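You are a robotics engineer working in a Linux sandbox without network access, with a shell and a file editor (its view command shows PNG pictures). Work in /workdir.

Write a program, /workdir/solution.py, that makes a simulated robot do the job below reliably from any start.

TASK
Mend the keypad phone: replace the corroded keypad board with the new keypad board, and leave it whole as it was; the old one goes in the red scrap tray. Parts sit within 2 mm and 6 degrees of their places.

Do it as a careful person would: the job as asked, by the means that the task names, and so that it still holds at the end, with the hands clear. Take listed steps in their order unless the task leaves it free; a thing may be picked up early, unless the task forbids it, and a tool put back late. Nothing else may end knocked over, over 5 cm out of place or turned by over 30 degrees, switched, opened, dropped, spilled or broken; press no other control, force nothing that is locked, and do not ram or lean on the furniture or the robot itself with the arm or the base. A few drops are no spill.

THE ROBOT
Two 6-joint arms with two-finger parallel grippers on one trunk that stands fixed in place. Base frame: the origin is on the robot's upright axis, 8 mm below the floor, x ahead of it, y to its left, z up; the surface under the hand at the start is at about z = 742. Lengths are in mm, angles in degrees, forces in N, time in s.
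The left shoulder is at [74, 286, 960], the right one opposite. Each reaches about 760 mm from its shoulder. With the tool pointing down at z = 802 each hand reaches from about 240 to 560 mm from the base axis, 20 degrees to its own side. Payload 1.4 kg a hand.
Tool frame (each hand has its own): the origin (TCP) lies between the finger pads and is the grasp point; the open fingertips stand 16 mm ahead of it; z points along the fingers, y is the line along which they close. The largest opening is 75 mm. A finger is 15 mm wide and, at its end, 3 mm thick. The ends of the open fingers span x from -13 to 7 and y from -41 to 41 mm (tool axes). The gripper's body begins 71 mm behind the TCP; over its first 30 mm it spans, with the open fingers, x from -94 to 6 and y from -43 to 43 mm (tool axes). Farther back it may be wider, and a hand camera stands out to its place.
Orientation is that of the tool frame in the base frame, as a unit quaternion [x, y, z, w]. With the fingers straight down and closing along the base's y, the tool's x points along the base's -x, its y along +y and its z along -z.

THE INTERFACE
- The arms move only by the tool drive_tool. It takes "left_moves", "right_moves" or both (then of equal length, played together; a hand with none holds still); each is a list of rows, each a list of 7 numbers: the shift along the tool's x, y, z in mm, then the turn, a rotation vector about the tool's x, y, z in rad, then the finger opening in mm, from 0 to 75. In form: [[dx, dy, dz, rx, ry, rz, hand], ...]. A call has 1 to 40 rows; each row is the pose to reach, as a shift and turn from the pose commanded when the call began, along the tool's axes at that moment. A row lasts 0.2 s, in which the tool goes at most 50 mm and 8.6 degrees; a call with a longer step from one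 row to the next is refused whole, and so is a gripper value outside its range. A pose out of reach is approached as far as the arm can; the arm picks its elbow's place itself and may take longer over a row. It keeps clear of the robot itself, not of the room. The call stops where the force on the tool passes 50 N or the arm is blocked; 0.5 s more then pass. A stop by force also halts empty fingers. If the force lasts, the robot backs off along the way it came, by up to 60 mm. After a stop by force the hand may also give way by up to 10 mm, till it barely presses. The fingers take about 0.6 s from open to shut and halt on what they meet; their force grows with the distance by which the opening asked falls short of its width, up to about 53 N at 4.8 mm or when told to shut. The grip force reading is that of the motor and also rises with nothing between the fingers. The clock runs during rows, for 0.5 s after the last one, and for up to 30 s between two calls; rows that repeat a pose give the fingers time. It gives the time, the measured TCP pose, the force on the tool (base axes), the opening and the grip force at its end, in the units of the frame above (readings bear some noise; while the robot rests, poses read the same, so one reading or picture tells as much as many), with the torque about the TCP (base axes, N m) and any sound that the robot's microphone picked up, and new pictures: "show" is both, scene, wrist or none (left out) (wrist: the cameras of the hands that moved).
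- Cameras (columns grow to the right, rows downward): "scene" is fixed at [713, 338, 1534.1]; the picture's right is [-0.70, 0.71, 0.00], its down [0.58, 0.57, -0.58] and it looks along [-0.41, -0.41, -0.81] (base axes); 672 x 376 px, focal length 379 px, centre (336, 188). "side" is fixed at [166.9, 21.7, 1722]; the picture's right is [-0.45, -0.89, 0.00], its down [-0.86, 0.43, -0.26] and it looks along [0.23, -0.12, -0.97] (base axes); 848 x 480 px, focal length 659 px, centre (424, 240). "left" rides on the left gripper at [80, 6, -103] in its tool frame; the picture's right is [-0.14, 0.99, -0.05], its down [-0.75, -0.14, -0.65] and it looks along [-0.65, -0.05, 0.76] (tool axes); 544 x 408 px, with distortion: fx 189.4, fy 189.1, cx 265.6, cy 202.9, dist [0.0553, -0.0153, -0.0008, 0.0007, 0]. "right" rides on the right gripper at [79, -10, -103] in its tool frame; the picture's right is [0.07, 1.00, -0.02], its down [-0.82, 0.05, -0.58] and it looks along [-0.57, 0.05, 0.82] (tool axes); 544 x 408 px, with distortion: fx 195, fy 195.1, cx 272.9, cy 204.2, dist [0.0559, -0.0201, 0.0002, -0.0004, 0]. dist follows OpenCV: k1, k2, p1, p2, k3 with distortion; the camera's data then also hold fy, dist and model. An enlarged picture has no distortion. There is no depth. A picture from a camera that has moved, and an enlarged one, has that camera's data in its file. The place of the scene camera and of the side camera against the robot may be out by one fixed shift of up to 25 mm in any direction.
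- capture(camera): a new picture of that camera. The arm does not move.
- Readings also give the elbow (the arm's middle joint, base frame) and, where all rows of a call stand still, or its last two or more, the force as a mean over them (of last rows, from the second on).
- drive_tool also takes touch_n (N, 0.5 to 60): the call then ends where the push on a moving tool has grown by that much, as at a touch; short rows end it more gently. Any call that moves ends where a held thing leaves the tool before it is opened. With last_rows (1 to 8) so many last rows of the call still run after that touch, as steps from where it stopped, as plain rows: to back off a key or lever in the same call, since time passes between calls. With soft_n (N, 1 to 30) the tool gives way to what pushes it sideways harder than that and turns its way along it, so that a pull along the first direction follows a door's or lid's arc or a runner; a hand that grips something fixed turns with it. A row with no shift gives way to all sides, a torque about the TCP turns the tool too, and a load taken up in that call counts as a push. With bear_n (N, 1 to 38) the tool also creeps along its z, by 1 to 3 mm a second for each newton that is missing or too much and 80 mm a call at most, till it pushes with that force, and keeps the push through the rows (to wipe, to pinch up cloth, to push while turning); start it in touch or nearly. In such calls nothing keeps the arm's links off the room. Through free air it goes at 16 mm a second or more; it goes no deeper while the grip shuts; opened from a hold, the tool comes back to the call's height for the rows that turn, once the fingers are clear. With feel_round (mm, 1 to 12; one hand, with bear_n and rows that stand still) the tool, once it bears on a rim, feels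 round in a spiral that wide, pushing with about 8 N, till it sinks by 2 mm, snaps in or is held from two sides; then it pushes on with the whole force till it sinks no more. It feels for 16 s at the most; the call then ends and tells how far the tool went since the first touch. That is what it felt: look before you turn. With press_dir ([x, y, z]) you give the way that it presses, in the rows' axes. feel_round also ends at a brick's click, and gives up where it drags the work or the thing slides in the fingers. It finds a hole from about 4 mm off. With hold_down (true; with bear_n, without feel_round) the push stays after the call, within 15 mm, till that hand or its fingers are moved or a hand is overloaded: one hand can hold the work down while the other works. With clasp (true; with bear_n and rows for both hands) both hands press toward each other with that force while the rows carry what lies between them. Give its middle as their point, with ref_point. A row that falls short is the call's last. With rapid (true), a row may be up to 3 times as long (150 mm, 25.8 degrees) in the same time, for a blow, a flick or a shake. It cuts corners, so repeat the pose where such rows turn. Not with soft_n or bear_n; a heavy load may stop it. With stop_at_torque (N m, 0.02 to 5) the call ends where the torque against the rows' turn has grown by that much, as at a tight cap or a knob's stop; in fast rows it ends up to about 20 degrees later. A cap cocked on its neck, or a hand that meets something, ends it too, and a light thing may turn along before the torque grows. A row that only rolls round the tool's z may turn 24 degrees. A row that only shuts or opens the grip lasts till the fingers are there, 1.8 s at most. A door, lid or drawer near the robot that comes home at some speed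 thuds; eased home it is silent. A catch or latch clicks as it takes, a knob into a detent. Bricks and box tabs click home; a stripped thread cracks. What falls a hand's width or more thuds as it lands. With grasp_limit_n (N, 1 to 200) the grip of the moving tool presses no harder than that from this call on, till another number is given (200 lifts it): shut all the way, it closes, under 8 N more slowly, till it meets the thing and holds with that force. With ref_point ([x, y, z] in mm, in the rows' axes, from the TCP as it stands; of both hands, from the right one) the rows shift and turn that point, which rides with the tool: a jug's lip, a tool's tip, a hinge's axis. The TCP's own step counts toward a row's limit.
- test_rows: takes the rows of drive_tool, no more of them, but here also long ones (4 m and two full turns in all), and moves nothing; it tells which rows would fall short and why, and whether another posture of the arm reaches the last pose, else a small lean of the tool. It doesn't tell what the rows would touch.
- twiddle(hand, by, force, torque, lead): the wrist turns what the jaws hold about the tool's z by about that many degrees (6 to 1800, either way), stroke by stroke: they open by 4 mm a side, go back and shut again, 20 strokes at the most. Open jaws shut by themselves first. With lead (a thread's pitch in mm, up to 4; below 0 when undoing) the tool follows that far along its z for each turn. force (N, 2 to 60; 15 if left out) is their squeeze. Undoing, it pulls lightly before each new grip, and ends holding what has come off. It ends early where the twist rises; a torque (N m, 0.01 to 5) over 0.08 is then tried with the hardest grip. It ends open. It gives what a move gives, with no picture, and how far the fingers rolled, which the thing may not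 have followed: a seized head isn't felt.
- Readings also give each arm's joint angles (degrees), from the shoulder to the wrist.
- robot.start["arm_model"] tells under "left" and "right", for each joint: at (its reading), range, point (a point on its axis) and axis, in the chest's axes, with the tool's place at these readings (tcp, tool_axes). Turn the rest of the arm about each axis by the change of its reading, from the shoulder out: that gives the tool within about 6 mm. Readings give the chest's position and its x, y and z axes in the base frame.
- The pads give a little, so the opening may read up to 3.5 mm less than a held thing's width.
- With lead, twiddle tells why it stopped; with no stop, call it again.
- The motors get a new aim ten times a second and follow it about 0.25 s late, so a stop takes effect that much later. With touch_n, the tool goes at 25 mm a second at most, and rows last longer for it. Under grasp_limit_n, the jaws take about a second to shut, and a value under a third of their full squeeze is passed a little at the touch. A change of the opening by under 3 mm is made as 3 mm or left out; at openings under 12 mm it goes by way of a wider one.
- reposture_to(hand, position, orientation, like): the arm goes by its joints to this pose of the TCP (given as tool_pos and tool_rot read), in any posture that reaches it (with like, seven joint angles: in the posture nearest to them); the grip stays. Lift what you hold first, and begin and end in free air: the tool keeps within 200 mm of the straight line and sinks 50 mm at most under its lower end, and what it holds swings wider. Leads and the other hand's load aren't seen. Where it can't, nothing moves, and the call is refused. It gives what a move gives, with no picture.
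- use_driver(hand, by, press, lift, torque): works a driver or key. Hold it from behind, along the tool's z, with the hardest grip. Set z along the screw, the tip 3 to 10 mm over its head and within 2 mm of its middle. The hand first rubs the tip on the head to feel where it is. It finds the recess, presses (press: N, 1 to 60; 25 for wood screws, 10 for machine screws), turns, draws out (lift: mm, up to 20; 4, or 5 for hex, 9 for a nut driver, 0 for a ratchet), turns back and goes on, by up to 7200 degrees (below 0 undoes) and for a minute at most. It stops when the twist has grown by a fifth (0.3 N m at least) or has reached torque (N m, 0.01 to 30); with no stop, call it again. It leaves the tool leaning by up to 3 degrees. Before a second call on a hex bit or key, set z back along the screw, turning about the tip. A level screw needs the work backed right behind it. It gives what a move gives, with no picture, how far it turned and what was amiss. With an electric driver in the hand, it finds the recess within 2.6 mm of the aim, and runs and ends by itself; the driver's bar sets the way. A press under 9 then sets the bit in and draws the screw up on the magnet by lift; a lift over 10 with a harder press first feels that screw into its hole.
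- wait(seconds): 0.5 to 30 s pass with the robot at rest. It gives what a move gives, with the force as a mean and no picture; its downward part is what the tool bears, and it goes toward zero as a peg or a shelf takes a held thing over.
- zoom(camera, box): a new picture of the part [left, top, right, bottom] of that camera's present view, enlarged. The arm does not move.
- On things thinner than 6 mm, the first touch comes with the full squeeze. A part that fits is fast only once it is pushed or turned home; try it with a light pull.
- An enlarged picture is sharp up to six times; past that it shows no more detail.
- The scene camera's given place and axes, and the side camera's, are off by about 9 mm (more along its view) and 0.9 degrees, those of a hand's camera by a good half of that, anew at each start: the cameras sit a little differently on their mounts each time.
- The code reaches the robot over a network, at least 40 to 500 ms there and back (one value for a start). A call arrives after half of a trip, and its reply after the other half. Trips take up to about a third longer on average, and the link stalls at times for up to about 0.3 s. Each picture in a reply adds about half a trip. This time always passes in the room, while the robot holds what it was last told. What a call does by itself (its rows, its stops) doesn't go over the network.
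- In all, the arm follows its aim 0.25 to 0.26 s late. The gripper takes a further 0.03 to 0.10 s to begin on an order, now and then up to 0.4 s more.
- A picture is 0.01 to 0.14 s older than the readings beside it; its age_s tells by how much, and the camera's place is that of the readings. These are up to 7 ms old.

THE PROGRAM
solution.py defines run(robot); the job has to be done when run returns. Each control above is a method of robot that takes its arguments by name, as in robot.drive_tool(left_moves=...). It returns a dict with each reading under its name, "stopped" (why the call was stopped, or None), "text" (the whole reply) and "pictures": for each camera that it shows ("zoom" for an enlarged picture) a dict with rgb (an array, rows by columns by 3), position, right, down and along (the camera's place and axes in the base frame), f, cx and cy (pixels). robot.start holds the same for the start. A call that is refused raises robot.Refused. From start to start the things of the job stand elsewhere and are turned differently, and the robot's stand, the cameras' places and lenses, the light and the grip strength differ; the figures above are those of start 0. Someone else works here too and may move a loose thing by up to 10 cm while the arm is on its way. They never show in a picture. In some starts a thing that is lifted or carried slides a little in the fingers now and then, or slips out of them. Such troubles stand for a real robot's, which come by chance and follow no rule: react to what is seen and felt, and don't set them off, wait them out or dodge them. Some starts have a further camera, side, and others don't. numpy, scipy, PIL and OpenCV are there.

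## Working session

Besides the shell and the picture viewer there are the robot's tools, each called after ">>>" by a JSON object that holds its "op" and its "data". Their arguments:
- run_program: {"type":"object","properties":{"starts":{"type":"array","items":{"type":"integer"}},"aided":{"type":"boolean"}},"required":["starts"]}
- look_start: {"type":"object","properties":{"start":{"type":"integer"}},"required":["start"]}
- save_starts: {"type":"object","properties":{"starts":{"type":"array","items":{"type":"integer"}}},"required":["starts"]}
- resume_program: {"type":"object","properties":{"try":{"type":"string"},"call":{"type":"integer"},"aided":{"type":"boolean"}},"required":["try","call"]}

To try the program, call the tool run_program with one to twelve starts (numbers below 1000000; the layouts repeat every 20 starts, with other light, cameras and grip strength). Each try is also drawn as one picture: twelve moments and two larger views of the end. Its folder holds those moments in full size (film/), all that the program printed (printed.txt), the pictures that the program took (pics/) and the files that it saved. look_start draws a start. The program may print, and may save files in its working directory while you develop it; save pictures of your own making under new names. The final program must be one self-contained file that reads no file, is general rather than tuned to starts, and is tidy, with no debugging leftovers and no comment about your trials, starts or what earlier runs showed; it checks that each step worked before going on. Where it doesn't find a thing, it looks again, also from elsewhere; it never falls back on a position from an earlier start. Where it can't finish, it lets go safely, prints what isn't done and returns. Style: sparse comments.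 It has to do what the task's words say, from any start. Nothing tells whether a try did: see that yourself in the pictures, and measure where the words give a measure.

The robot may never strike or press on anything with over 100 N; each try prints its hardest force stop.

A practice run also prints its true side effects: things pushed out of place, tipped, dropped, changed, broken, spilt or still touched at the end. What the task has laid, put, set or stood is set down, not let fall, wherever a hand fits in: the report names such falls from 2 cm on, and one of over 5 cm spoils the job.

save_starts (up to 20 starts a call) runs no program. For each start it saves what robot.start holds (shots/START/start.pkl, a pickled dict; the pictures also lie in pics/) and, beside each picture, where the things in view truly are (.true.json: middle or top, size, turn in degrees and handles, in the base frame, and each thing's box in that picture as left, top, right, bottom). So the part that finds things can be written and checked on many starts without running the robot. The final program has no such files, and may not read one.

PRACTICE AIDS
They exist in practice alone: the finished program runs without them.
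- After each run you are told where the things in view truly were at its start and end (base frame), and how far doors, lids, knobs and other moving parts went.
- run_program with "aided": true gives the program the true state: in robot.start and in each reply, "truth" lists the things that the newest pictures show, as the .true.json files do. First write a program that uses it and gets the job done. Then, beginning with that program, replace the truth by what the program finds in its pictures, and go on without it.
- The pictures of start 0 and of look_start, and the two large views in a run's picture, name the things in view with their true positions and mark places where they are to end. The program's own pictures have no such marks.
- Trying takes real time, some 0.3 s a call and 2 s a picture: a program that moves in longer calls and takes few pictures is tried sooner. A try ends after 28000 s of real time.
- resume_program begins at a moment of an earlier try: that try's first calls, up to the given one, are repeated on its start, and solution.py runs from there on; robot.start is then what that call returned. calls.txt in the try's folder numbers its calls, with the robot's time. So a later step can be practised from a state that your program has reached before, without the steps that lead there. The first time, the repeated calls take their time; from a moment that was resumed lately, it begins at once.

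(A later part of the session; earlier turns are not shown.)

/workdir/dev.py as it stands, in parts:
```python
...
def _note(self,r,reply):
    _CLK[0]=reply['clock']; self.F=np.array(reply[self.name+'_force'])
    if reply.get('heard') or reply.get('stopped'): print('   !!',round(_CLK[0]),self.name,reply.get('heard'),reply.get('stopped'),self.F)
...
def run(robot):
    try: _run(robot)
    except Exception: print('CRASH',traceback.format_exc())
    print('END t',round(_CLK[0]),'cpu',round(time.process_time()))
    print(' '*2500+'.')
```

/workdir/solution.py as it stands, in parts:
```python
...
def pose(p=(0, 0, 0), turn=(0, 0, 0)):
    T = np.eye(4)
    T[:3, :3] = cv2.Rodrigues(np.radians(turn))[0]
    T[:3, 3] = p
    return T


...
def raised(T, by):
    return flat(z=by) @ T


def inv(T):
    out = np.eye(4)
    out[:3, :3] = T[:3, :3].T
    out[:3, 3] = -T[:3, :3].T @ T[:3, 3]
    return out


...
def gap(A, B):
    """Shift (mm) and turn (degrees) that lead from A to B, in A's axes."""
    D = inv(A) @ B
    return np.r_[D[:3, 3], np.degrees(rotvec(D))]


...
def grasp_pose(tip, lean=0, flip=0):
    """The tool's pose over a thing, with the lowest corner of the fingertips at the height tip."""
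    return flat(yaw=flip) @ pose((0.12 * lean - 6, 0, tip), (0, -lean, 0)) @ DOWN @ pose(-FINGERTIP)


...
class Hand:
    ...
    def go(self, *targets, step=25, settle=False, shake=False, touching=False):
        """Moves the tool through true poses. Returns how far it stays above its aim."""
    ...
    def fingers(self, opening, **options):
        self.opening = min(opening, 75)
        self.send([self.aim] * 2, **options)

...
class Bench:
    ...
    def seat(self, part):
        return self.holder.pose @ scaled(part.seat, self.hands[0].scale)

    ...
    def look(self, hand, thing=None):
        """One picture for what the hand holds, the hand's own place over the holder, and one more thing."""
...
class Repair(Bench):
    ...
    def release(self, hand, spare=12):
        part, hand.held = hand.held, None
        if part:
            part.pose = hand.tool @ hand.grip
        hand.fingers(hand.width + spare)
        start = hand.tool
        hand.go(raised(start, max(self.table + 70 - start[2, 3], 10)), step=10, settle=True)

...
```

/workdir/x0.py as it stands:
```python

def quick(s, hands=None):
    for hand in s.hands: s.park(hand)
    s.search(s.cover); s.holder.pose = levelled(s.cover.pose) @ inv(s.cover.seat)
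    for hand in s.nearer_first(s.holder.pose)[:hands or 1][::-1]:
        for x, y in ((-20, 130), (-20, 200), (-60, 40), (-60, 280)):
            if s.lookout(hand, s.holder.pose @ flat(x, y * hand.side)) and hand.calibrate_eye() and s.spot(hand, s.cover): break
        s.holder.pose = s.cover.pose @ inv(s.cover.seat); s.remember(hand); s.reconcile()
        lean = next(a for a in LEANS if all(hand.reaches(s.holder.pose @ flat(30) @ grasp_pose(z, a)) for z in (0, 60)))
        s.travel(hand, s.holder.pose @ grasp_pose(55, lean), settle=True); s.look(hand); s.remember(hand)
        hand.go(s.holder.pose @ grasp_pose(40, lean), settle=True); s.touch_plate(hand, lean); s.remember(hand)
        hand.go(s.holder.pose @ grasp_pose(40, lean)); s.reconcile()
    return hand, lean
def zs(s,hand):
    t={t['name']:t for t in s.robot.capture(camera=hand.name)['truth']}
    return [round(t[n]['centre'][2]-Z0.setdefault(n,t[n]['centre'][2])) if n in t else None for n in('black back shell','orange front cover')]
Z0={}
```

```bash
cd /workdir && sed -i "s/print(' '\*2500+'.')/print(' '*1500)/" dev.py; for s in 4 2; do echo == $s; grep "^RES\|!!\|fingers 0" runs/016_start$s/printed.txt | grep -v after | cut -c1-100; done; grep -n "" runs/016_start4/printed.txt | sed -n 48,68p | cut -c1-150;  grep -n "" runs/015_start2/printed.txt | sed -n 24,36p | cut -c1-150
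```

```text
== 4
   fingers 0 50.8
   !! 50 right pop None [-1.1 -0.2 -0.7]
RES high grip pop t 0.67 [  1.9   1.6 -13.1] shell,cover [8, 8] v 7
   !! 68 right snap None [-2.8 -3.4 17.4]
RES   press snap 38 [-2.8 -3.4 17.4]
   fingers 0 50.8
RES roll no pop [1.2 9.7 1.6]
   !! 102 right pop None [-0.2 -1.2  2.6]
   fingers 0 50.8
RES pitch no pop [-1.1 -1.   2.1]
   fingers 0 50.8
RES twist no pop [-1.5 -1.5  0. ]
   fingers 0 51.1
RES near end no pop [ 0.3 -0.2 -1.4]
   fingers 0 51.1
RES far end no pop [ 0.6 -0.8 -2.2]
   fingers 0 50.8
RES push x no pop [ 1.9  0.8 -2.1]
   fingers 0 51.1
RES hard no pop [-0.2 -0.2 -1.5]
== 2
   fingers 0 50.2
   !! 47 right pop None [ 0.3  0.2 -0.9]
RES high grip pop t 0.33 [ 0.1  0.8 -2.8] shell,cover [0, 10] v 7
   !! 63 right snap None [-0.9  0.5  7.6]
RES   press snap 26 [-0.9  0.5  7.6]
   fingers 0 50.2
RES roll no pop [1.7 7.3 2.4]
   !! 97 right pop None [ 0.  -0.3  1.7]
   !! 98 right snap None [-0.6 -0.2  0.3]
   fingers 0 50.2
   !! 114 right pop None [-3.1 -2.2  1.2]
RES pitch pop t 0.17 [-5.1 -3.6  0.4] shell,cover [0, 9] v 13
   !! 130 right snap None [-2.1 -0.7  7. ]
RES   press snap 26 [-2.1 -0.7  7. ]
   fingers 0 50.2
RES twist no pop [-1.8 -3.4  0.1]
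   fingers 0 50.2
   !! 184 right pop None [-1.8  0.3 -2.2]
RES near end pop t 0.33 [-1.2  0.1 -3.8] shell,cover [8, 8] v 19
   !! 201 right snap None [-2.5 -2.7 14.3]
RES   press snap 32 [-2.5 -2.7 14.3]
   fingers 0 50.2
   !! 229 right pop None [ 0.   0.2 -2.3]
RES far end pop t 0.58 [-0.3  1.6 -5. ] shell,cover [0, 10] v 23
   !! 246 right snap None [-1.  -0.5  4.7]
RES   press snap 26 [-1.  -0.5  4.7]
   fingers 0 50.2
   !! 269 right pop None [ 4.7  0.7 -1.1]
RES push x pop t 0.25 [ 4.9  2.7 -2.6] shell,cover [0, 11] v 27
   !! 287 right snap None [-1.5 -1.9  8.1]
RES   press snap 32 [-1.5 -1.9  8.1]
   fingers 0 49.9
   !! 314 right pop None [-2.3 -1.9 -1.3]
RES hard pop t 0.58 [-0.9  0.2 -8.5] shell,cover [0, 10] v 31
   !! 330 right snap None [-1.6  0.3  7.4]
RES   press snap 26 [-1.6  0.3  7.4]
48:    go r (279.0,-71.1,771.7 y-3.2 t0.4) err [0.2 0.3 7.8] [-0.2  0.2  0.1] short 7.9 F [-0.1 -1.2  3. ] 
49:    go r (279.0,-71.1,765.7 y-3.2 t0.4) err [ 0.  -0.  13.5] [-0.2  0.2  0.1] short 13.7 F [-1.4 -1.9  6.6] 
50:    go r (279.0,-71.1,759.7 y-3.2 t0.4) err [-0.2  0.1 19. ] [-0.2  0.2  0.1] short 19.3 F [-2.1 -2.3 11.6] 
51:    go r (279.0,-71.1,753.7 y-3.2 t0.4) err [-0.1  0.  24.5] [-0.3  0.3  0.1] short 24.7 F [-2.2 -1.9 14.9] 
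52:   !! 68 right snap None [-2.8 -3.4 17.4]
53:    go r (279.0,-71.1,747.7 y-3.2 t0.4) err [-0.7  0.6 29.2] [-0.2  0.6 -0. ] short 29.5 F [-2.8 -3.4 17.4] 
54:RES   press snap 38 [-2.8 -3.4 17.4]
55:    go r (279.0,-71.1,779.7 y-3.2 t0.4) err [-0.7  0.  -0.5] [-0.1  0.2 -0. ] short -0.6 F [-0.6 -1.2  0.4] seto
56:   fingers 62.8 63.0
57:    go r (278.2,-71.2,806.8 y-3.2 t0.6) err [ 0.3 -0.2  0.4] [-0.  -0.1  0. ] short 0.4 F [-0.3 -0.5 -0.2] se
58:   v009 r phone holder r 4 q 0.98 [ 0.8 -0.3 -0.6 -0.1  0.2 -0.1] (277.4,-71.3,744.2 y-3.2 t0.2)
59:   v009 r front cover r 4 q 0.94 [-0.2 -0.1  0.1 -0.2  0.1 -0. ] (276.4,-71.1,751.5 y-3.2 t0.2)
60:     in holder front cover [-0.2 -0.1  0.1 -0.2  0.1 -0. ] [0.3 0.3]
61:RES   after [-0.2 -0.1  0.1 -0.2  0.1 -0. ]
62:    go r (277.7,-71.0,794.3 y-3.1 t0.0) err [-0.3 -0.2  0.4] [-0.1 -0.1 -0.1] short 0.4 F [-0.1 -0.6 -0.1] se
63:   v010 r phone holder r 4 q 0.97 [-0.  -0.   0.2  0.1 -0.1 -0.1] (276.6,-71.0,745.0 y-3.2 t0.1)
64:   v010 r front cover r 4 q 0.90 [ 0.  -0.  -0.  -0.2  0.  -0. ] (276.5,-71.1,751.4 y-3.2 t0.4)
65:     in holder front cover [-0.2 -0.1  0.1 -0.3  0.1 -0. ] [0.3 0.3]
66:    go r (277.7,-71.0,772.3 y-3.1 t0.0) err [-0.6 -0.4 -0.8] [ 0. -0. -0.] short -0.8 F [ 0.3 -0.1  0.4] se
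67:   fingers 0 50.8
68:    go r (277.6,-71.4,772.3 y-3.1 t1.2) err [0.6 0.4 0.1] [ 1. -0. -0.] short 0.1 F [0.5 2.8 1.1] 
24:   v006 r phone holder r 4 q 0.79 [-0.1  0.6  0.   0.1  0.1  0.1] (342.7,-45.8,739.0 y0.4 t0.2)
25:   v006 r front cover r 4 q 0.95 [-0.1  0.   0.  -0.1 -0.1  0. ] (342.7,-46.3,745.6 y0.4 t0.1)
26:     in holder front cover [-0.1  0.   0.  -0.1 -0.1  0. ] [0.1 0.2]
27:    go r (343.7,-46.3,774.5 y0.3 t0.0) err [0.1 0.3 0.6] [-0.1  0.1 -0.1] short 0.7 F [-1.   0.2  0.3] se
28:   !! 43 right pop None [-0.3 -1.7  0.5]
29:   fingers 0 50.2
30:    go r (343.7,-46.3,778.7 y0.3 t0.0) err [-0.2 -0.2 -3. ] [ 0.3 -0.1 -0.1] short -3.0 F [ 0.7  0.4 -0.5] 
31:    go r (343.7,-46.3,782.9 y0.3 t0.0) err [-0.6 -0.5 -6.9] [ 0.4  0.2 -0.1] short -6.9 F [-0.3  0.5 -0.8] 
32:   !! 46 right snap, pop None [ 1.1  0.2 -1.4]
33:    go r (343.7,-46.3,787.0 y0.3 t0.0) err [-0.7 -0.6 -7.9] [ 0.4  0.  -0.2] short -8.0 F [ 1.1  0.2 -1.4] 
34:    go r (343.7,-46.3,780.5 y0.3 t0.0) err [ 0.3 -0.5 -2.5] [ 0.3 -0.1  0. ] short -2.6 F [ 0.9  0.9 -0.7] seto
35:   v007 r front cover r 4 q 0.92 [ 0.4 -0.3  0.1  0.3 -0.3 -0. ] (343.0,-46.8,748.5 y0.2 t0.4)
36:   v007 r phone holder r 4 q 0.94 [ 0.4 -0.4  0.6  0.2 -0.3 -0.2] (343.1,-46.8,739.6 y0.2 t0.3)
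```

```bash
cd /workdir && grep -n "" runs/016_start4/printed.txt | sed -n 69,83p | cut -c1-130; echo; grep -B9 "RES pitch" runs/016_start12/printed.txt | head -3| cut -c1-130; grep -B13 "RES near" runs/016_start12/printed.txt | head -9 | cut -c1-130; echo; grep -B12 "RES hard" runs/016_start2/printed.txt | head -8| cut -c1-130; echo;  grep -B9 "RES high" runs/016_start2/printed.txt | head -5| cut -c1-130
```

```text
69:    go r (277.6,-71.9,772.3 y-3.1 t2.3) err [ 0.5  0.5 -0. ] [ 1.8 -0.4  0.1] short -0.1 F [0.9 6.2 0. ] 
70:    go r (277.6,-72.3,772.3 y-3.1 t3.5) err [ 0.5  0.7 -0.3] [ 2.3 -0.8  0.2] short -0.4 F [2.4 6.  1.4] 
71:    go r (277.6,-72.7,772.3 y-3.1 t4.7) err [ 0.4  0.8 -0.8] [ 2.5 -1.   0.2] short -0.8 F [ 0.8  8.4 -0.7] 
72:    go r (277.5,-73.1,772.2 y-3.1 t5.8) err [ 0.5  0.9 -0.9] [ 2.7 -1.4  0.2] short -1.0 F [ 3.3 11.1 -0.2] 
73:    go r (277.5,-73.6,772.2 y-3.1 t7.0) err [ 0.6  1.2 -1.5] [ 3.  -1.3  0.1] short -1.5 F [1.4 8.4 0.1] 
74:    go r (277.5,-74.0,772.1 y-3.1 t8.2) err [ 0.6  1.4 -2.5] [ 2.5 -1.3  0.1] short -2.5 F [-0.8  6.6  0.3] 
75:    go r (277.5,-74.4,772.1 y-3.1 t9.3) err [ 0.5  1.6 -2.6] [ 2.5 -1.2  0.1] short -2.6 F [1.5 6.6 1.5] 
76:    go r (277.4,-74.8,772.0 y-3.1 t10.5) err [ 0.6  1.9 -2.2] [ 3.1 -1.3  0.1] short -2.2 F [ 2.6 10.6 -0.6] 
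77:    go r (277.4,-75.3,771.9 y-3.1 t11.7) err [ 0.6  1.8 -1.3] [ 2.9 -1.1  0. ] short -1.3 F [1.3 8.4 1.8] 
78:    go r (277.4,-75.7,771.8 y-3.1 t12.8) err [ 0.6  2.  -1.2] [ 2.8 -0.9  0.1] short -1.3 F [1.2 9.7 1.6] 
79:    go r (277.4,-76.1,771.7 y-3.1 t14.0) err [ 0.4  1.6 -0.2] [ 2.2 -0.9  0. ] short -0.1 F [0.6 7.8 0.7] 
80:RES roll no pop [1.2 9.7 1.6]
81:   !! 102 right pop None [-0.2 -1.2  2.6]
82:    go r (277.5,-71.1,771.9 y-3.0 t0.2) err [1.2 0.9 6.7] [-0.2 -0.1  0.3] short 6.8 F [-0.2 -1.2  2.6] seto
83:   fingers 64.6 64.8

    go r (379.4,-25.0,759.9 y-5.1 t3.5) err [-0.5 -0.4  0.4] [ 0.4 -1.   0. ] short 0.3 F [-6.2 -4.9  0.1] 
    go r (379.7,-25.0,759.9 y-5.1 t4.7) err [-0.5 -0.6  0.6] [ 0.4 -1.   0. ] short 0.5 F [-6.8 -5.4  0.8] 
    go r (380.1,-25.1,759.8 y-5.1 t5.8) err [-0.8 -0.6  0.8] [ 0.5 -0.9  0.1] short 0.7 F [-7.8 -5.6  1.1] 
    go r (336.4,-21.1,766.2 y-5.1 t0.0) err [-0.1 -0.4 -2.8] [ 0.2 -0.  -0.1] short -2.8 F [-0.8 -0.7 -0.9] 
    go r (336.4,-21.1,770.3 y-5.1 t0.0) err [-0.3 -0.9 -6.6] [0.2 0.1 0. ] short -6.6 F [-1.   0.2 -3.1] 
    go r (336.4,-21.1,774.5 y-5.1 t0.0) err [ -0.9  -0.3 -10.1] [ 0.  -0.  -0.2] short -10.2 F [ 1.   1.6 -6.4] 
    go r (336.4,-21.1,778.7 y-5.1 t0.0) err [ -0.7  -0.6 -14.1] [ 0.   0.1 -0.1] short -14.1 F [ 2.4  1.2 -5.2] 
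    go r (336.4,-21.1,782.8 y-5.1 t0.0) err [ -0.8  -0.8 -18.3] [ 0.2  0.1 -0.1] short -18.3 F [ 0.6  0.3 -5.4] 
    go r (336.4,-21.1,787.0 y-5.1 t0.0) err [ -0.8  -0.7 -22.3] [ 0.2  0.1 -0.1] short -22.3 F [ 1.   1.  -8.7] 
    go r (336.4,-21.1,791.2 y-5.1 t0.0) err [ -0.3  -1.1 -26.1] [0.2 0.1 0. ] short -26.2 F [ 0.7  1.5 -9.9] 
   !! 203 right pop None [-0.8  0.4 -2. ]
    go r (336.4,-21.1,795.3 y-5.1 t0.0) err [-0.8 -1.4 -5.6] [0.3 0.2 0. ] short -5.6 F [-0.8  0.4 -2. ] 

    go r (343.4,-46.2,770.6 y0.5 t0.0) err [-1.  -0.5 -3.9] [0.1 0.1 0.1] short -3.9 F [-0.9 -0.8 -1.2] 
    go r (343.4,-46.2,774.8 y0.5 t0.0) err [-1.8 -0.4 -7.9] [0.2 0.2 0. ] short -7.9 F [-0.9 -0.9 -1.9] 
    go r (343.4,-46.2,779.0 y0.5 t0.0) err [ -1.6  -0.9 -11.6] [0.2 0.2 0. ] short -11.7 F [ 0.6  0.3 -3.9] 
    go r (343.4,-46.2,783.1 y0.5 t0.0) err [ -1.8  -0.9 -15.3] [0.2 0.2 0. ] short -15.4 F [ 1.2  0.3 -4.3] 
    go r (343.4,-46.2,787.3 y0.5 t0.0) err [ -1.6  -1.  -19.2] [0.2 0.2 0.1] short -19.3 F [ 2.3  1.  -5.8] 
    go r (343.4,-46.2,791.5 y0.5 t0.0) err [ -0.8  -1.6 -23.4] [0.2 0.2 0.2] short -23.6 F [-0.9  0.2 -8.5] 
   !! 314 right pop None [-2.3 -1.9 -1.3]
    go r (343.4,-46.2,795.6 y0.5 t0.0) err [-1.4 -0.8 -3.6] [0.1 0.  0.1] short -3.7 F [-2.3 -1.9 -1.3] 

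    go r (343.4,-46.2,778.6 y0.5 t0.0) err [-0.2 -0.7 -3.9] [0.1 0.1 0. ] short -3.9 F [ 0.1 -0.6  0. ] 
    go r (343.4,-46.2,782.8 y0.5 t0.0) err [-0.6 -0.5 -7.7] [ 0.1  0.2 -0.1] short -7.7 F [ 1.8  0.4 -1.4] 
    go r (343.4,-46.2,787.0 y0.5 t0.0) err [ -1.   -0.9 -11.4] [ 0.3  0.2 -0.1] short -11.5 F [ 0.1  0.8 -2.8] 
   !! 47 right pop None [ 0.3  0.2 -0.9]
    go r (343.4,-46.2,791.1 y0.5 t0.0) err [-2.  -1.5 -7.4] [ 0.4  0.3 -0.1] short -7.5 F [ 0.3  0.2 -0.9] 
```

```bash
cd /workdir && sed -i "s/self.F=np.array(reply\[self.name+'_force'\])/self.F=np.array(reply[self.name+'_force']); self.M=np.array(reply[self.name+'_wrist_torque'])/" dev.py && cat > x1.py <<'EOF'
def _run(robot):
    s=Repair(robot); hand,lean=quick(s); c=s.cover; seat=s.seat(c); zs(s,hand)
    st=lambda z:[pose((0,0,z))]
    V=[('straight',25,st),('straight',25,st),('straight50',50,st),
       ('roll',50,lambda z:[pose((0,0,z),(3,0,0))]),
       ('pitch',50,lambda z:[pose((0,0,z),(0,1.5,0))]),
       ('y',50,lambda z:[pose((0,10,z))]),
       ('x',50,lambda z:[pose((-10,0,z))]),
       ('rock',50,lambda z:[pose((0,0,z),(a,0,0)) for a in (3,3,-3,-3)]),
       ('twist',50,lambda z:[pose((0,0,z),(0,0,a)) for a in (5,5,-5,-5)]),
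       ('straight',25,st)]
    for name,sq,f in V:
        G=grasp_pose(4,lean); hand.opening=72
        hand.go(seat@G,step=8,settle=True)
        hand.fingers(0,grasp_limit_n=sq); hand.held,hand.grip=c,inv(hand.tool)@c.pose
        for z in np.arange(2,50,2.5):
            F,M=hand.F,hand.M; hand.go(*[seat@D@G for D in f(z)],step=6)
            if hand.heard: break
        pop=hand.heard
        hand.go(raised(seat@G,8),settle=True,touching=True); s.look(hand)
        print('RES',name,pop,'z',z,F,'M*10',M*10,'shell,cover',zs(s,hand),end=' ')
        hand.fingers(0,grasp_limit_n=50)
        for i in range(2): hand.go(raised(seat,7)@inv(hand.grip),settle=True,touching=True); s.look(hand)
        hand.go(raised(seat,0)@inv(hand.grip),step=1.2,shake=True,touching=True); H=[(0,hand.heard)]
        for d in range(8,57,8):
            hand.go(raised(seat,-d)@inv(hand.grip),step=4); H.append((d,hand.heard))
        hand.go(raised(seat,-4)@inv(hand.grip),step=8); s.release(hand); c.pose=seat; s.look(hand,c); print('\nRES      press',[h for h in H if h[1]],gap(seat,c.pose)[:3])
EOF
cat src/*.py dev.py x0.py x1.py > solution.py
```

```text
(no output)
```

>>> {"op": "run_program", "data": {"starts": [4,12,2], "aided": true}}

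```text
start 4: the program ran to its end; ended at 522 s after 339 calls; force stops 0; side effects: none; picture: runs/017_start4/film.png
truly, at the start (base frame, mm): new keypad board middle [321.0, -403.0, 753.0], turned -95.0 degrees; grey rubber keypad middle [269.0, -70.0, 772.0], turned -95.0 degrees; small phone display middle [314.0, -74.0, 770.0], turned -95.0 degrees; black back shell middle [292.0, -72.0, 760.0], turned -95.0 degrees; orange front cover middle [292.0, -72.0, 767.0], turned -95.0 degrees; scrap top [400.0, 220.0, 747.0], turned -148.0 degrees; leaflet middle [516.0, -99.0, 870.0], turned -102.0 degrees; narrow board rest middle [327.0, -401.0, 748.0], turned -95.0 degrees; red scrap tray middle [400.0, 220.0, 755.0], turned -148.0 degrees
truly, at the end (base frame, mm): new keypad board middle [321.0, -403.0, 753.0], turned -95.0 degrees; grey rubber keypad middle [269.0, -70.0, 772.0], turned -96.0 degrees; small phone display middle [314.0, -74.0, 770.0], turned -95.0 degrees; black back shell middle [292.0, -72.0, 760.0], turned -95.0 degrees; orange front cover middle [292.0, -72.0, 767.0], turned -95.0 degrees; scrap top [400.0, 220.0, 747.0], turned -148.0 degrees; leaflet middle [516.0, -99.0, 870.0], turned -102.0 degrees; coiled cable middle [347.0, 634.0, 915.0]; red scrap tray middle [400.0, 220.0, 755.0], turned -148.0 degrees; narrow board rest middle [327.0, -401.0, 748.0], turned -95.0 degrees; bottom right small parts cabinet drawer middle [537.0, 644.0, 937.0], slid to 0.0 (shut 0.0, open 125.0); third right small parts cabinet drawer middle [537.0, 644.0, 1010.0], slid to 0.0 (shut 0.0, open 125.0); second right small parts cabinet drawer middle [537.0, 644.0, 1083.0], slid to 0.0 (shut 0.0, open 125.0)
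truly, parts that move: bottom right small parts cabinet drawer slides from 0 (shut) to 125 (open) mm: 0 at the start, 0 to 0 on the way, 0 at the end; third right small parts cabinet drawer slides from 0 (shut) to 125 (open) mm: 0 at the start, 0 to 0 on the way, 0 at the end; second right small parts cabinet drawer slides from 0 (shut) to 125 (open) mm: 0 at the start, 0 to 0 on the way, 0 at the end
7) err [-0.   0.7 30.5] [ 0.  -0.   0.1] short 30.8 F [-3.  -3.5 19.2] 
    go r (278.9,-70.5,731.8 y-3.2 t0.7) err [-0.1  0.7 37.9] [0.2 0.1 0.1] short 38.1 F [-3.2 -4.1 25.8] 
   !! 513 right snap None [-3.4 -4.8 29.9]
    go r (278.9,-70.5,723.8 y-3.2 t0.7) err [-0.3  0.7 44.2] [-0.   0.7 -0. ] short 44.5 F [-3.4 -4.8 29.9] 
    go r (278.9,-70.5,715.8 y-3.2 t0.7) err [-2.  -0.4 48.8] [ 0.5  1.2 -0. ] short 49.0 F [-3.8 -5.8 33.6] 
    go r (278.9,-70.5,767.8 y-3.2 t0.7) err [0.2 0.5 3.8] [-0.   0.8 -0. ] short 3.8 F [2.3 0.5 3.9] 
   fingers 63.1 63.0
    go r (279.7,-69.6,807.3 y-3.1 t0.2) err [-1.  -1.4 -0.7] [-0.   0.   0.1] short -0.8 F [-0.9 -1.  -0.4] se
   v045 r phone holder r 4 q 0.97 [ 1.7 -0.6 -0.1 -0.1  0.3 -0.1] (278.7,-71.2,745.2 y-3.5 t0.3)
   v045 r front cover r 4 q 0.93 [-0.2 -0.2  0.1 -0.4  0.2  0.1] (276.9,-70.6,752.0 y-3.3 t0.4)
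     in holder front cover [-0.2 -0.2  0.1 -0.4  0.2  0.1] [0.3 0.4]

RES      press [(48, 'snap')] [-0.2 -0.2  0.1]
END t 522 cpu 7

start 12: the program ran to its end; ended at 546 s after 331 calls; force stops 0; side effects: none; picture: runs/017_start12/film.png
truly, at the start (base frame, mm): new keypad board middle [484.0, -292.0, 740.0], turned -101.0 degrees; grey rubber keypad middle [352.0, -21.0, 758.0], turned -96.0 degrees; small phone display middle [396.0, -25.0, 757.0], turned -96.0 degrees; black back shell middle [374.0, -23.0, 747.0], turned -96.0 degrees; orange front cover middle [374.0, -23.0, 753.0], turned -96.0 degrees; scrap top [431.0, 319.0, 734.0], turned -113.0 degrees; narrow board rest middle [486.0, -293.0, 734.0], turned -76.0 degrees; leaflet middle [613.0, -21.0, 858.0], turned -100.0 degrees; red scrap tray middle [431.0, 319.0, 742.0], turned -113.0 degrees
truly, at the end (base frame, mm): new keypad board middle [484.0, -292.0, 740.0], turned -101.0 degrees; white mid frame middle [374.0, -23.0, 753.0], turned -96.0 degrees; grey rubber keypad middle [351.0, -21.0, 758.0], turned -96.0 degrees; small phone display middle [396.0, -26.0, 757.0], turned -96.0 degrees; black back shell middle [374.0, -23.0, 747.0], turned -96.0 degrees; orange front cover middle [374.0, -23.0, 753.0], turned -96.0 degrees; scrap top [431.0, 319.0, 734.0], turned -113.0 degrees; leaflet middle [613.0, -21.0, 858.0], turned -100.0 degrees; red scrap tray middle [431.0, 319.0, 742.0], turned -113.0 degrees; narrow board rest middle [486.0, -293.0, 734.0], turned -76.0 degrees; coiled cable middle [413.0, 679.0, 901.0]
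] 
    go r (377.0,-24.9,728.2 y-4.9 t0.2) err [ 0.6  0.3 30.2] [-0.3  0.1 -0. ] short 30.2 F [-4.1 -3.6 11.7] 
    go r (377.0,-24.9,720.2 y-4.9 t0.2) err [ 0.3  0.8 37.8] [-0.2  0.2 -0.1] short 37.8 F [-5.1 -4.  15.2] 
    go r (377.0,-24.9,712.2 y-4.9 t0.2) err [ 0.6  0.5 45.6] [-0.1  0.5 -0. ] short 45.6 F [-4.1 -4.7 17. ] 
    go r (377.0,-24.9,704.2 y-4.9 t0.2) err [ 0.2  0.9 53. ] [-0.1  0.8 -0.1] short 53.0 F [-5.4 -5.3 20.6] 
    go r (377.0,-24.9,756.2 y-4.9 t0.2) err [0.1 1.2 3.6] [-0.1  0.7 -0.2] short 3.6 F [2.3 0.8 3.7] 
   fingers 62.7 62.7
    go r (376.8,-24.5,796.0 y-4.7 t1.1) err [-0.6  0.1 -0.5] [ 0.   0.  -0.3] short -0.5 F [ 0.7  0.5 -0.7] se
   v045 r phone holder r 4 q 0.92 [ 0.5  0.8 -0.1  0.2  0.1  0.2] (377.7,-24.2,734.0 y-4.9 t0.3)
   v045 r front cover r 4 q 0.96 [-0.1  0.1  0.1  0.2 -0.  -0. ] (377.0,-24.9,740.7 y-5.0 t0.2)
     in holder front cover [-0.1  0.1  0.1  0.2 -0.  -0. ] [0.2 0.2]

RES      press [(24, 'snap')] [-0.1  0.1  0.1]
END t 546 cpu 7

start 2: the program ran to its end; ended at 488 s after 306 calls; force stops 0; side effects: none; picture: runs/017_start2/film.png
truly, at the start (base frame, mm): new keypad board middle [523.0, -307.0, 746.0], turned 98.0 degrees; grey rubber keypad middle [323.0, -42.0, 764.0], turned -91.0 degrees; small phone display middle [367.0, -43.0, 763.0], turned -91.0 degrees; black back shell middle [345.0, -42.0, 753.0], turned -91.0 degrees; orange front cover middle [345.0, -42.0, 759.0], turned -91.0 degrees; scrap top [461.0, 188.0, 740.0], turned -106.0 degrees; red scrap tray middle [461.0, 188.0, 749.0], turned -106.0 degrees; leaflet middle [647.0, -30.0, 871.0], turned -93.0 degrees; narrow board rest middle [519.0, -308.0, 740.0], turned -109.0 degrees
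truly, at the end (base frame, mm): new keypad board middle [523.0, -307.0, 746.0], turned 98.0 degrees; grey rubber keypad middle [322.0, -42.0, 764.0], turned -91.0 degrees; small phone display middle [367.0, -43.0, 763.0], turned -91.0 degrees; black back shell middle [345.0, -42.0, 753.0], turned -91.0 degrees; orange front cover middle [345.0, -42.0, 759.0], turned -91.0 degrees; scrap top [461.0, 188.0, 740.0], turned -106.0 degrees; red scrap tray middle [461.0, 188.0, 749.0], turned -106.0 degrees; leaflet middle [647.0, -30.0, 871.0], turned -93.0 degrees; narrow board rest middle [519.0, -308.0, 740.0], turned -109.0 degrees
0.3 t0.4) err [ 0.2 -0.3 30.6] [ 0.1 -0.  -0.1] short 30.6 F [-4.2 -3.5 12.9] 
   !! 478 right snap None [-2.9 -2.9 16.9]
    go r (345.2,-46.0,726.2 y0.3 t0.4) err [ 0.  -0.4 37.2] [ 0.2  0.2 -0.1] short 37.2 F [-2.9 -2.9 16.9] 
    go r (345.2,-46.0,718.2 y0.3 t0.4) err [ 0.1 -0.3 44.7] [ 0.3  0.5 -0.1] short 44.7 F [-4.8 -4.5 21.8] 
    go r (345.2,-46.0,710.2 y0.3 t0.4) err [-0.2 -0.2 52.6] [ 0.3  0.7 -0.1] short 52.7 F [-4.6 -4.6 25. ] 
    go r (345.2,-46.0,762.2 y0.3 t0.4) err [0.1 0.1 3.5] [ 0.2  0.7 -0.1] short 3.5 F [0.8 0.8 3.3] 
   fingers 62.2 62.1
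    go r (345.1,-46.2,801.6 y0.3 t0.3) err [-0.5 -1.1 -0.3] [0.  0.1 0.2] short -0.3 F [-1.1 -1.3 -0.1] se
   v045 r phone holder r 4 q 0.80 [ 0.2 -0.4 -0.2 -0.   0.4 -0. ] (343.1,-46.5,739.4 y0.3 t0.4)
   v045 r front cover r 4 q 0.95 [-0.1 -0.   0.1 -0.4 -0.   0.2] (342.8,-46.1,746.2 y0.5 t0.4)
     in holder front cover [-0.1 -0.   0.1 -0.4 -0.   0.2] [0.3 0.3]

RES      press [(40, 'snap')] [-0.1 -0.   0.1]
END t 488 cpu 6
```

```bash
cd /workdir && for s in 4 12 2; do echo == $s; grep "^RES\|Trouble\|Error" runs/017_start$s/printed.txt | sed 's/ *fingers.*//' | paste - - | sed 's/RES *//g' | cut -c1-190; done
```

```text
== 4
straight pop z 34.5 [  1.2   2.3 -15.6] M*10 [ 0.9 -0.1  0. ] shell,cover [5, 4]	press [(32, 'snap')] [-0.2 -0.1  0.1]
straight pop z 32.0 [  1.    1.3 -15.6] M*10 [ 2.3 -0.2  0.7] shell,cover [0, 8]	press [(40, 'snap')] [-0.2 -0.1  0.1]
straight50 pop z 39.5 [  1.3   3.  -19. ] M*10 [1.  0.3 0.3] shell,cover [0, 6]	press [(24, 'snap')] [-0.2 -0.1  0.1]
roll pop z 14.5 [ 3.6  5.1 -5.1] M*10 [-9.   1.3  0.2] shell,cover [0, 7]	press [(32, 'snap')] [-0.2 -0.1  0.1]
pitch pop z 29.5 [ -3.5   1.7 -17.5] M*10 [-0.4 -1.8  0.2] shell,cover [0, 7]	press [(24, 'snap')] [-0.3 -0.1  0.2]
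y pop z 14.5 [-2.2 -4.  -6. ] M*10 [ 6.3 -0.7  0.4] shell,cover [0, 6]	press [(24, 'snap')] [-0.3 -0.2  0.2]
x pop z 19.5 [ 5.4  1.8 -7.4] M*10 [1.2 3.5 0.7] shell,cover [0, 8]	press [(32, 'snap')] [-0.2 -0.2  0.2]
rock pop z 4.5 [-2.5 -7.3 -2.9] M*10 [16.3 -1.9 -1.4] shell,cover [0, 7]	press [(48, 'snap')] [-0.3 -0.2  0.4]
twist pop z 22.0 [ 2.8  1.6 -8.4] M*10 [3.2 1.1 7.2] shell,cover [0, 6]	press [(24, 'snap')] [-0.2 -0.1  0. ]
straight pop z 32.0 [  0.6   2.4 -15.6] M*10 [ 2.  -0.4  0.6] shell,cover [0, 7]	press [(48, 'snap')] [-0.2 -0.2  0.1]
== 12
straight pop z 22.0 [ 2.2  2.2 -6.1] M*10 [ 0.7 -0.3  0. ] shell,cover [6, 7]	press [(24, 'snap')] [-0.1  0.1  0. ]
straight pop z 42.0 [ -1.4   1.5 -14.5] M*10 [1.  0.4 0.7] shell,cover [6, 7]	press [(16, 'snap')] [-0.1  0.1 -0. ]
straight50 pop z 29.5 [ -0.7  -0.1 -10.5] M*10 [2.  0.4 0.5] shell,cover [6, 6]	press [(24, 'snap')] [-0.1  0.  -0. ]
roll pop z 17.0 [ 3.3  4.  -4.2] M*10 [-5.3  3.   0.8] shell,cover [5, 5]	press [(24, 'snap')] [-0.1  0.   0.1]
pitch pop z 9.5 [-4.  -2.4 -2.7] M*10 [ 2.8 -2.8 -1.2] shell,cover [3, 4]	press [(24, 'snap')] [-0.1  0.   0.1]
y pop z 2.0 [-2.5 -0.2 -0.4] M*10 [-0.3 -0.1 -0.3] shell,cover [7, 8]	press [(24, 'snap')] [-0.1  0.   0.1]
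x pop z 47.0 [  3.    1.4 -12.6] M*10 [2.2 0.6 1.1] shell,cover [4, 4]	press [(16, 'snap')] [-0.1 -0.   0.1]
rock pop z 2.0 [-0.5  0.7  0.3] M*10 [0.5 0.1 0.1] shell,cover [5, 6]	press [(24, 'snap')] [-0.1  0.1  0.1]
twist pop z 9.5 [ 3.3  2.4 -1.3] M*10 [-2.4  1.9  8.5] shell,cover [1, 1]	press [(24, 'snap')] [-0.1  0.1  0. ]
straight pop z 42.0 [ -0.5   1.7 -14.6] M*10 [1.3 0.  0.4] shell,cover [6, 6]	press [(24, 'snap')] [-0.1  0.1  0.1]
== 2
straight  z 49.5 [ 0.8  0.4 -1.9] M*10 [ 0.1 -0.1  0.1] shell,cover [0, 8]	press [(32, 'snap')] [-0.1  0.   0. ]
straight pop z 17.0 [ 4.   2.3 -3.4] M*10 [0.7 0.2 0.8] shell,cover [6, 6]	press [(32, 'snap')] [-0.1 -0.   0.1]
straight50 pop z 27.0 [ 2.3  1.  -7.4] M*10 [ 0.1  0.1 -0.2] shell,cover [0, 7]	press [(24, 'snap')] [-0.1  0.1  0.1]
roll pop z 12.0 [ 1.7  4.4 -3.5] M*10 [-3.4 -0.4  0.2] shell,cover [0, 8]	press [(24, 'snap')] [-0.1  0.   0. ]
pitch pop z 2.0 [2.2 1.1 1. ] M*10 [-0.5  0.4  0.1] shell,cover [0, 7]	press [(32, 'snap')] [-0.1 -0.   0. ]
y pop z 4.5 [-3.3 -7.9 -0.6] M*10 [ 9.4 -2.4 -0.8] shell,cover [0, 6]	press [(32, 'snap')] [-0.1  0.1  0. ]
x pop z 9.5 [ 5.4  3.5 -3.2] M*10 [-4.8  3.5  1.2] shell,cover [0, 9]	press [(24, 'snap')] [-0.1  0.1  0.1]
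rock pop z 2.0 [-1.5  0.1  0.1] M*10 [-0.1 -0.1 -0.1] shell,cover [0, 8]	press [(40, 'snap')] [-0.1 -0.   0.1]
twist pop z 7.0 [ 3.6  0.8 -1.8] M*10 [-1.6  3.   8.2] shell,cover [0, 7]	press [(24, 'snap')] [-0.1  0.   0.1]
straight pop z 29.5 [ 1.6  1.1 -8.6] M*10 [ 1.4 -0.4  0.7] shell,cover [0, 7]	press [(40, 'snap')] [-0.1 -0.   0.1]
```

```bash
cd /workdir && ls && wc -l src/*.py dev.py x0.py x1.py && cat mk.sh
```

```text
F.pkl
P.pkl
an6.py
an7.py
ba.py
bev.py
dev.py
e1.py
e2.py
e3.py
e4.py
e5.py
e6.py
e7.py
e8.py
final.py
fm.py
fr.py
frameT.pkl
kin.py
lay.py
lib0.py
lib1.py
mk.sh
mont.py
old
pics
rect0.py
runs
sc.py
shots
shp.py
solution.py
src
start0
view
x0.py
x1.py
   89 src/a_geom.py
  111 src/b_shapes.py
  160 src/c_vision.py
  177 src/d_hand.py
  240 src/e_eyes.py
  190 src/f_job.py
   53 dev.py
   17 x0.py
   27 x1.py
 1064 total
#!/bin/sh
cd /workdir; cat src/*.py > final.py; if [ "$1" = f ]; then cp final.py solution.py; else cat final.py dev.py > solution.py; fi; python3 -c "import solution"
```

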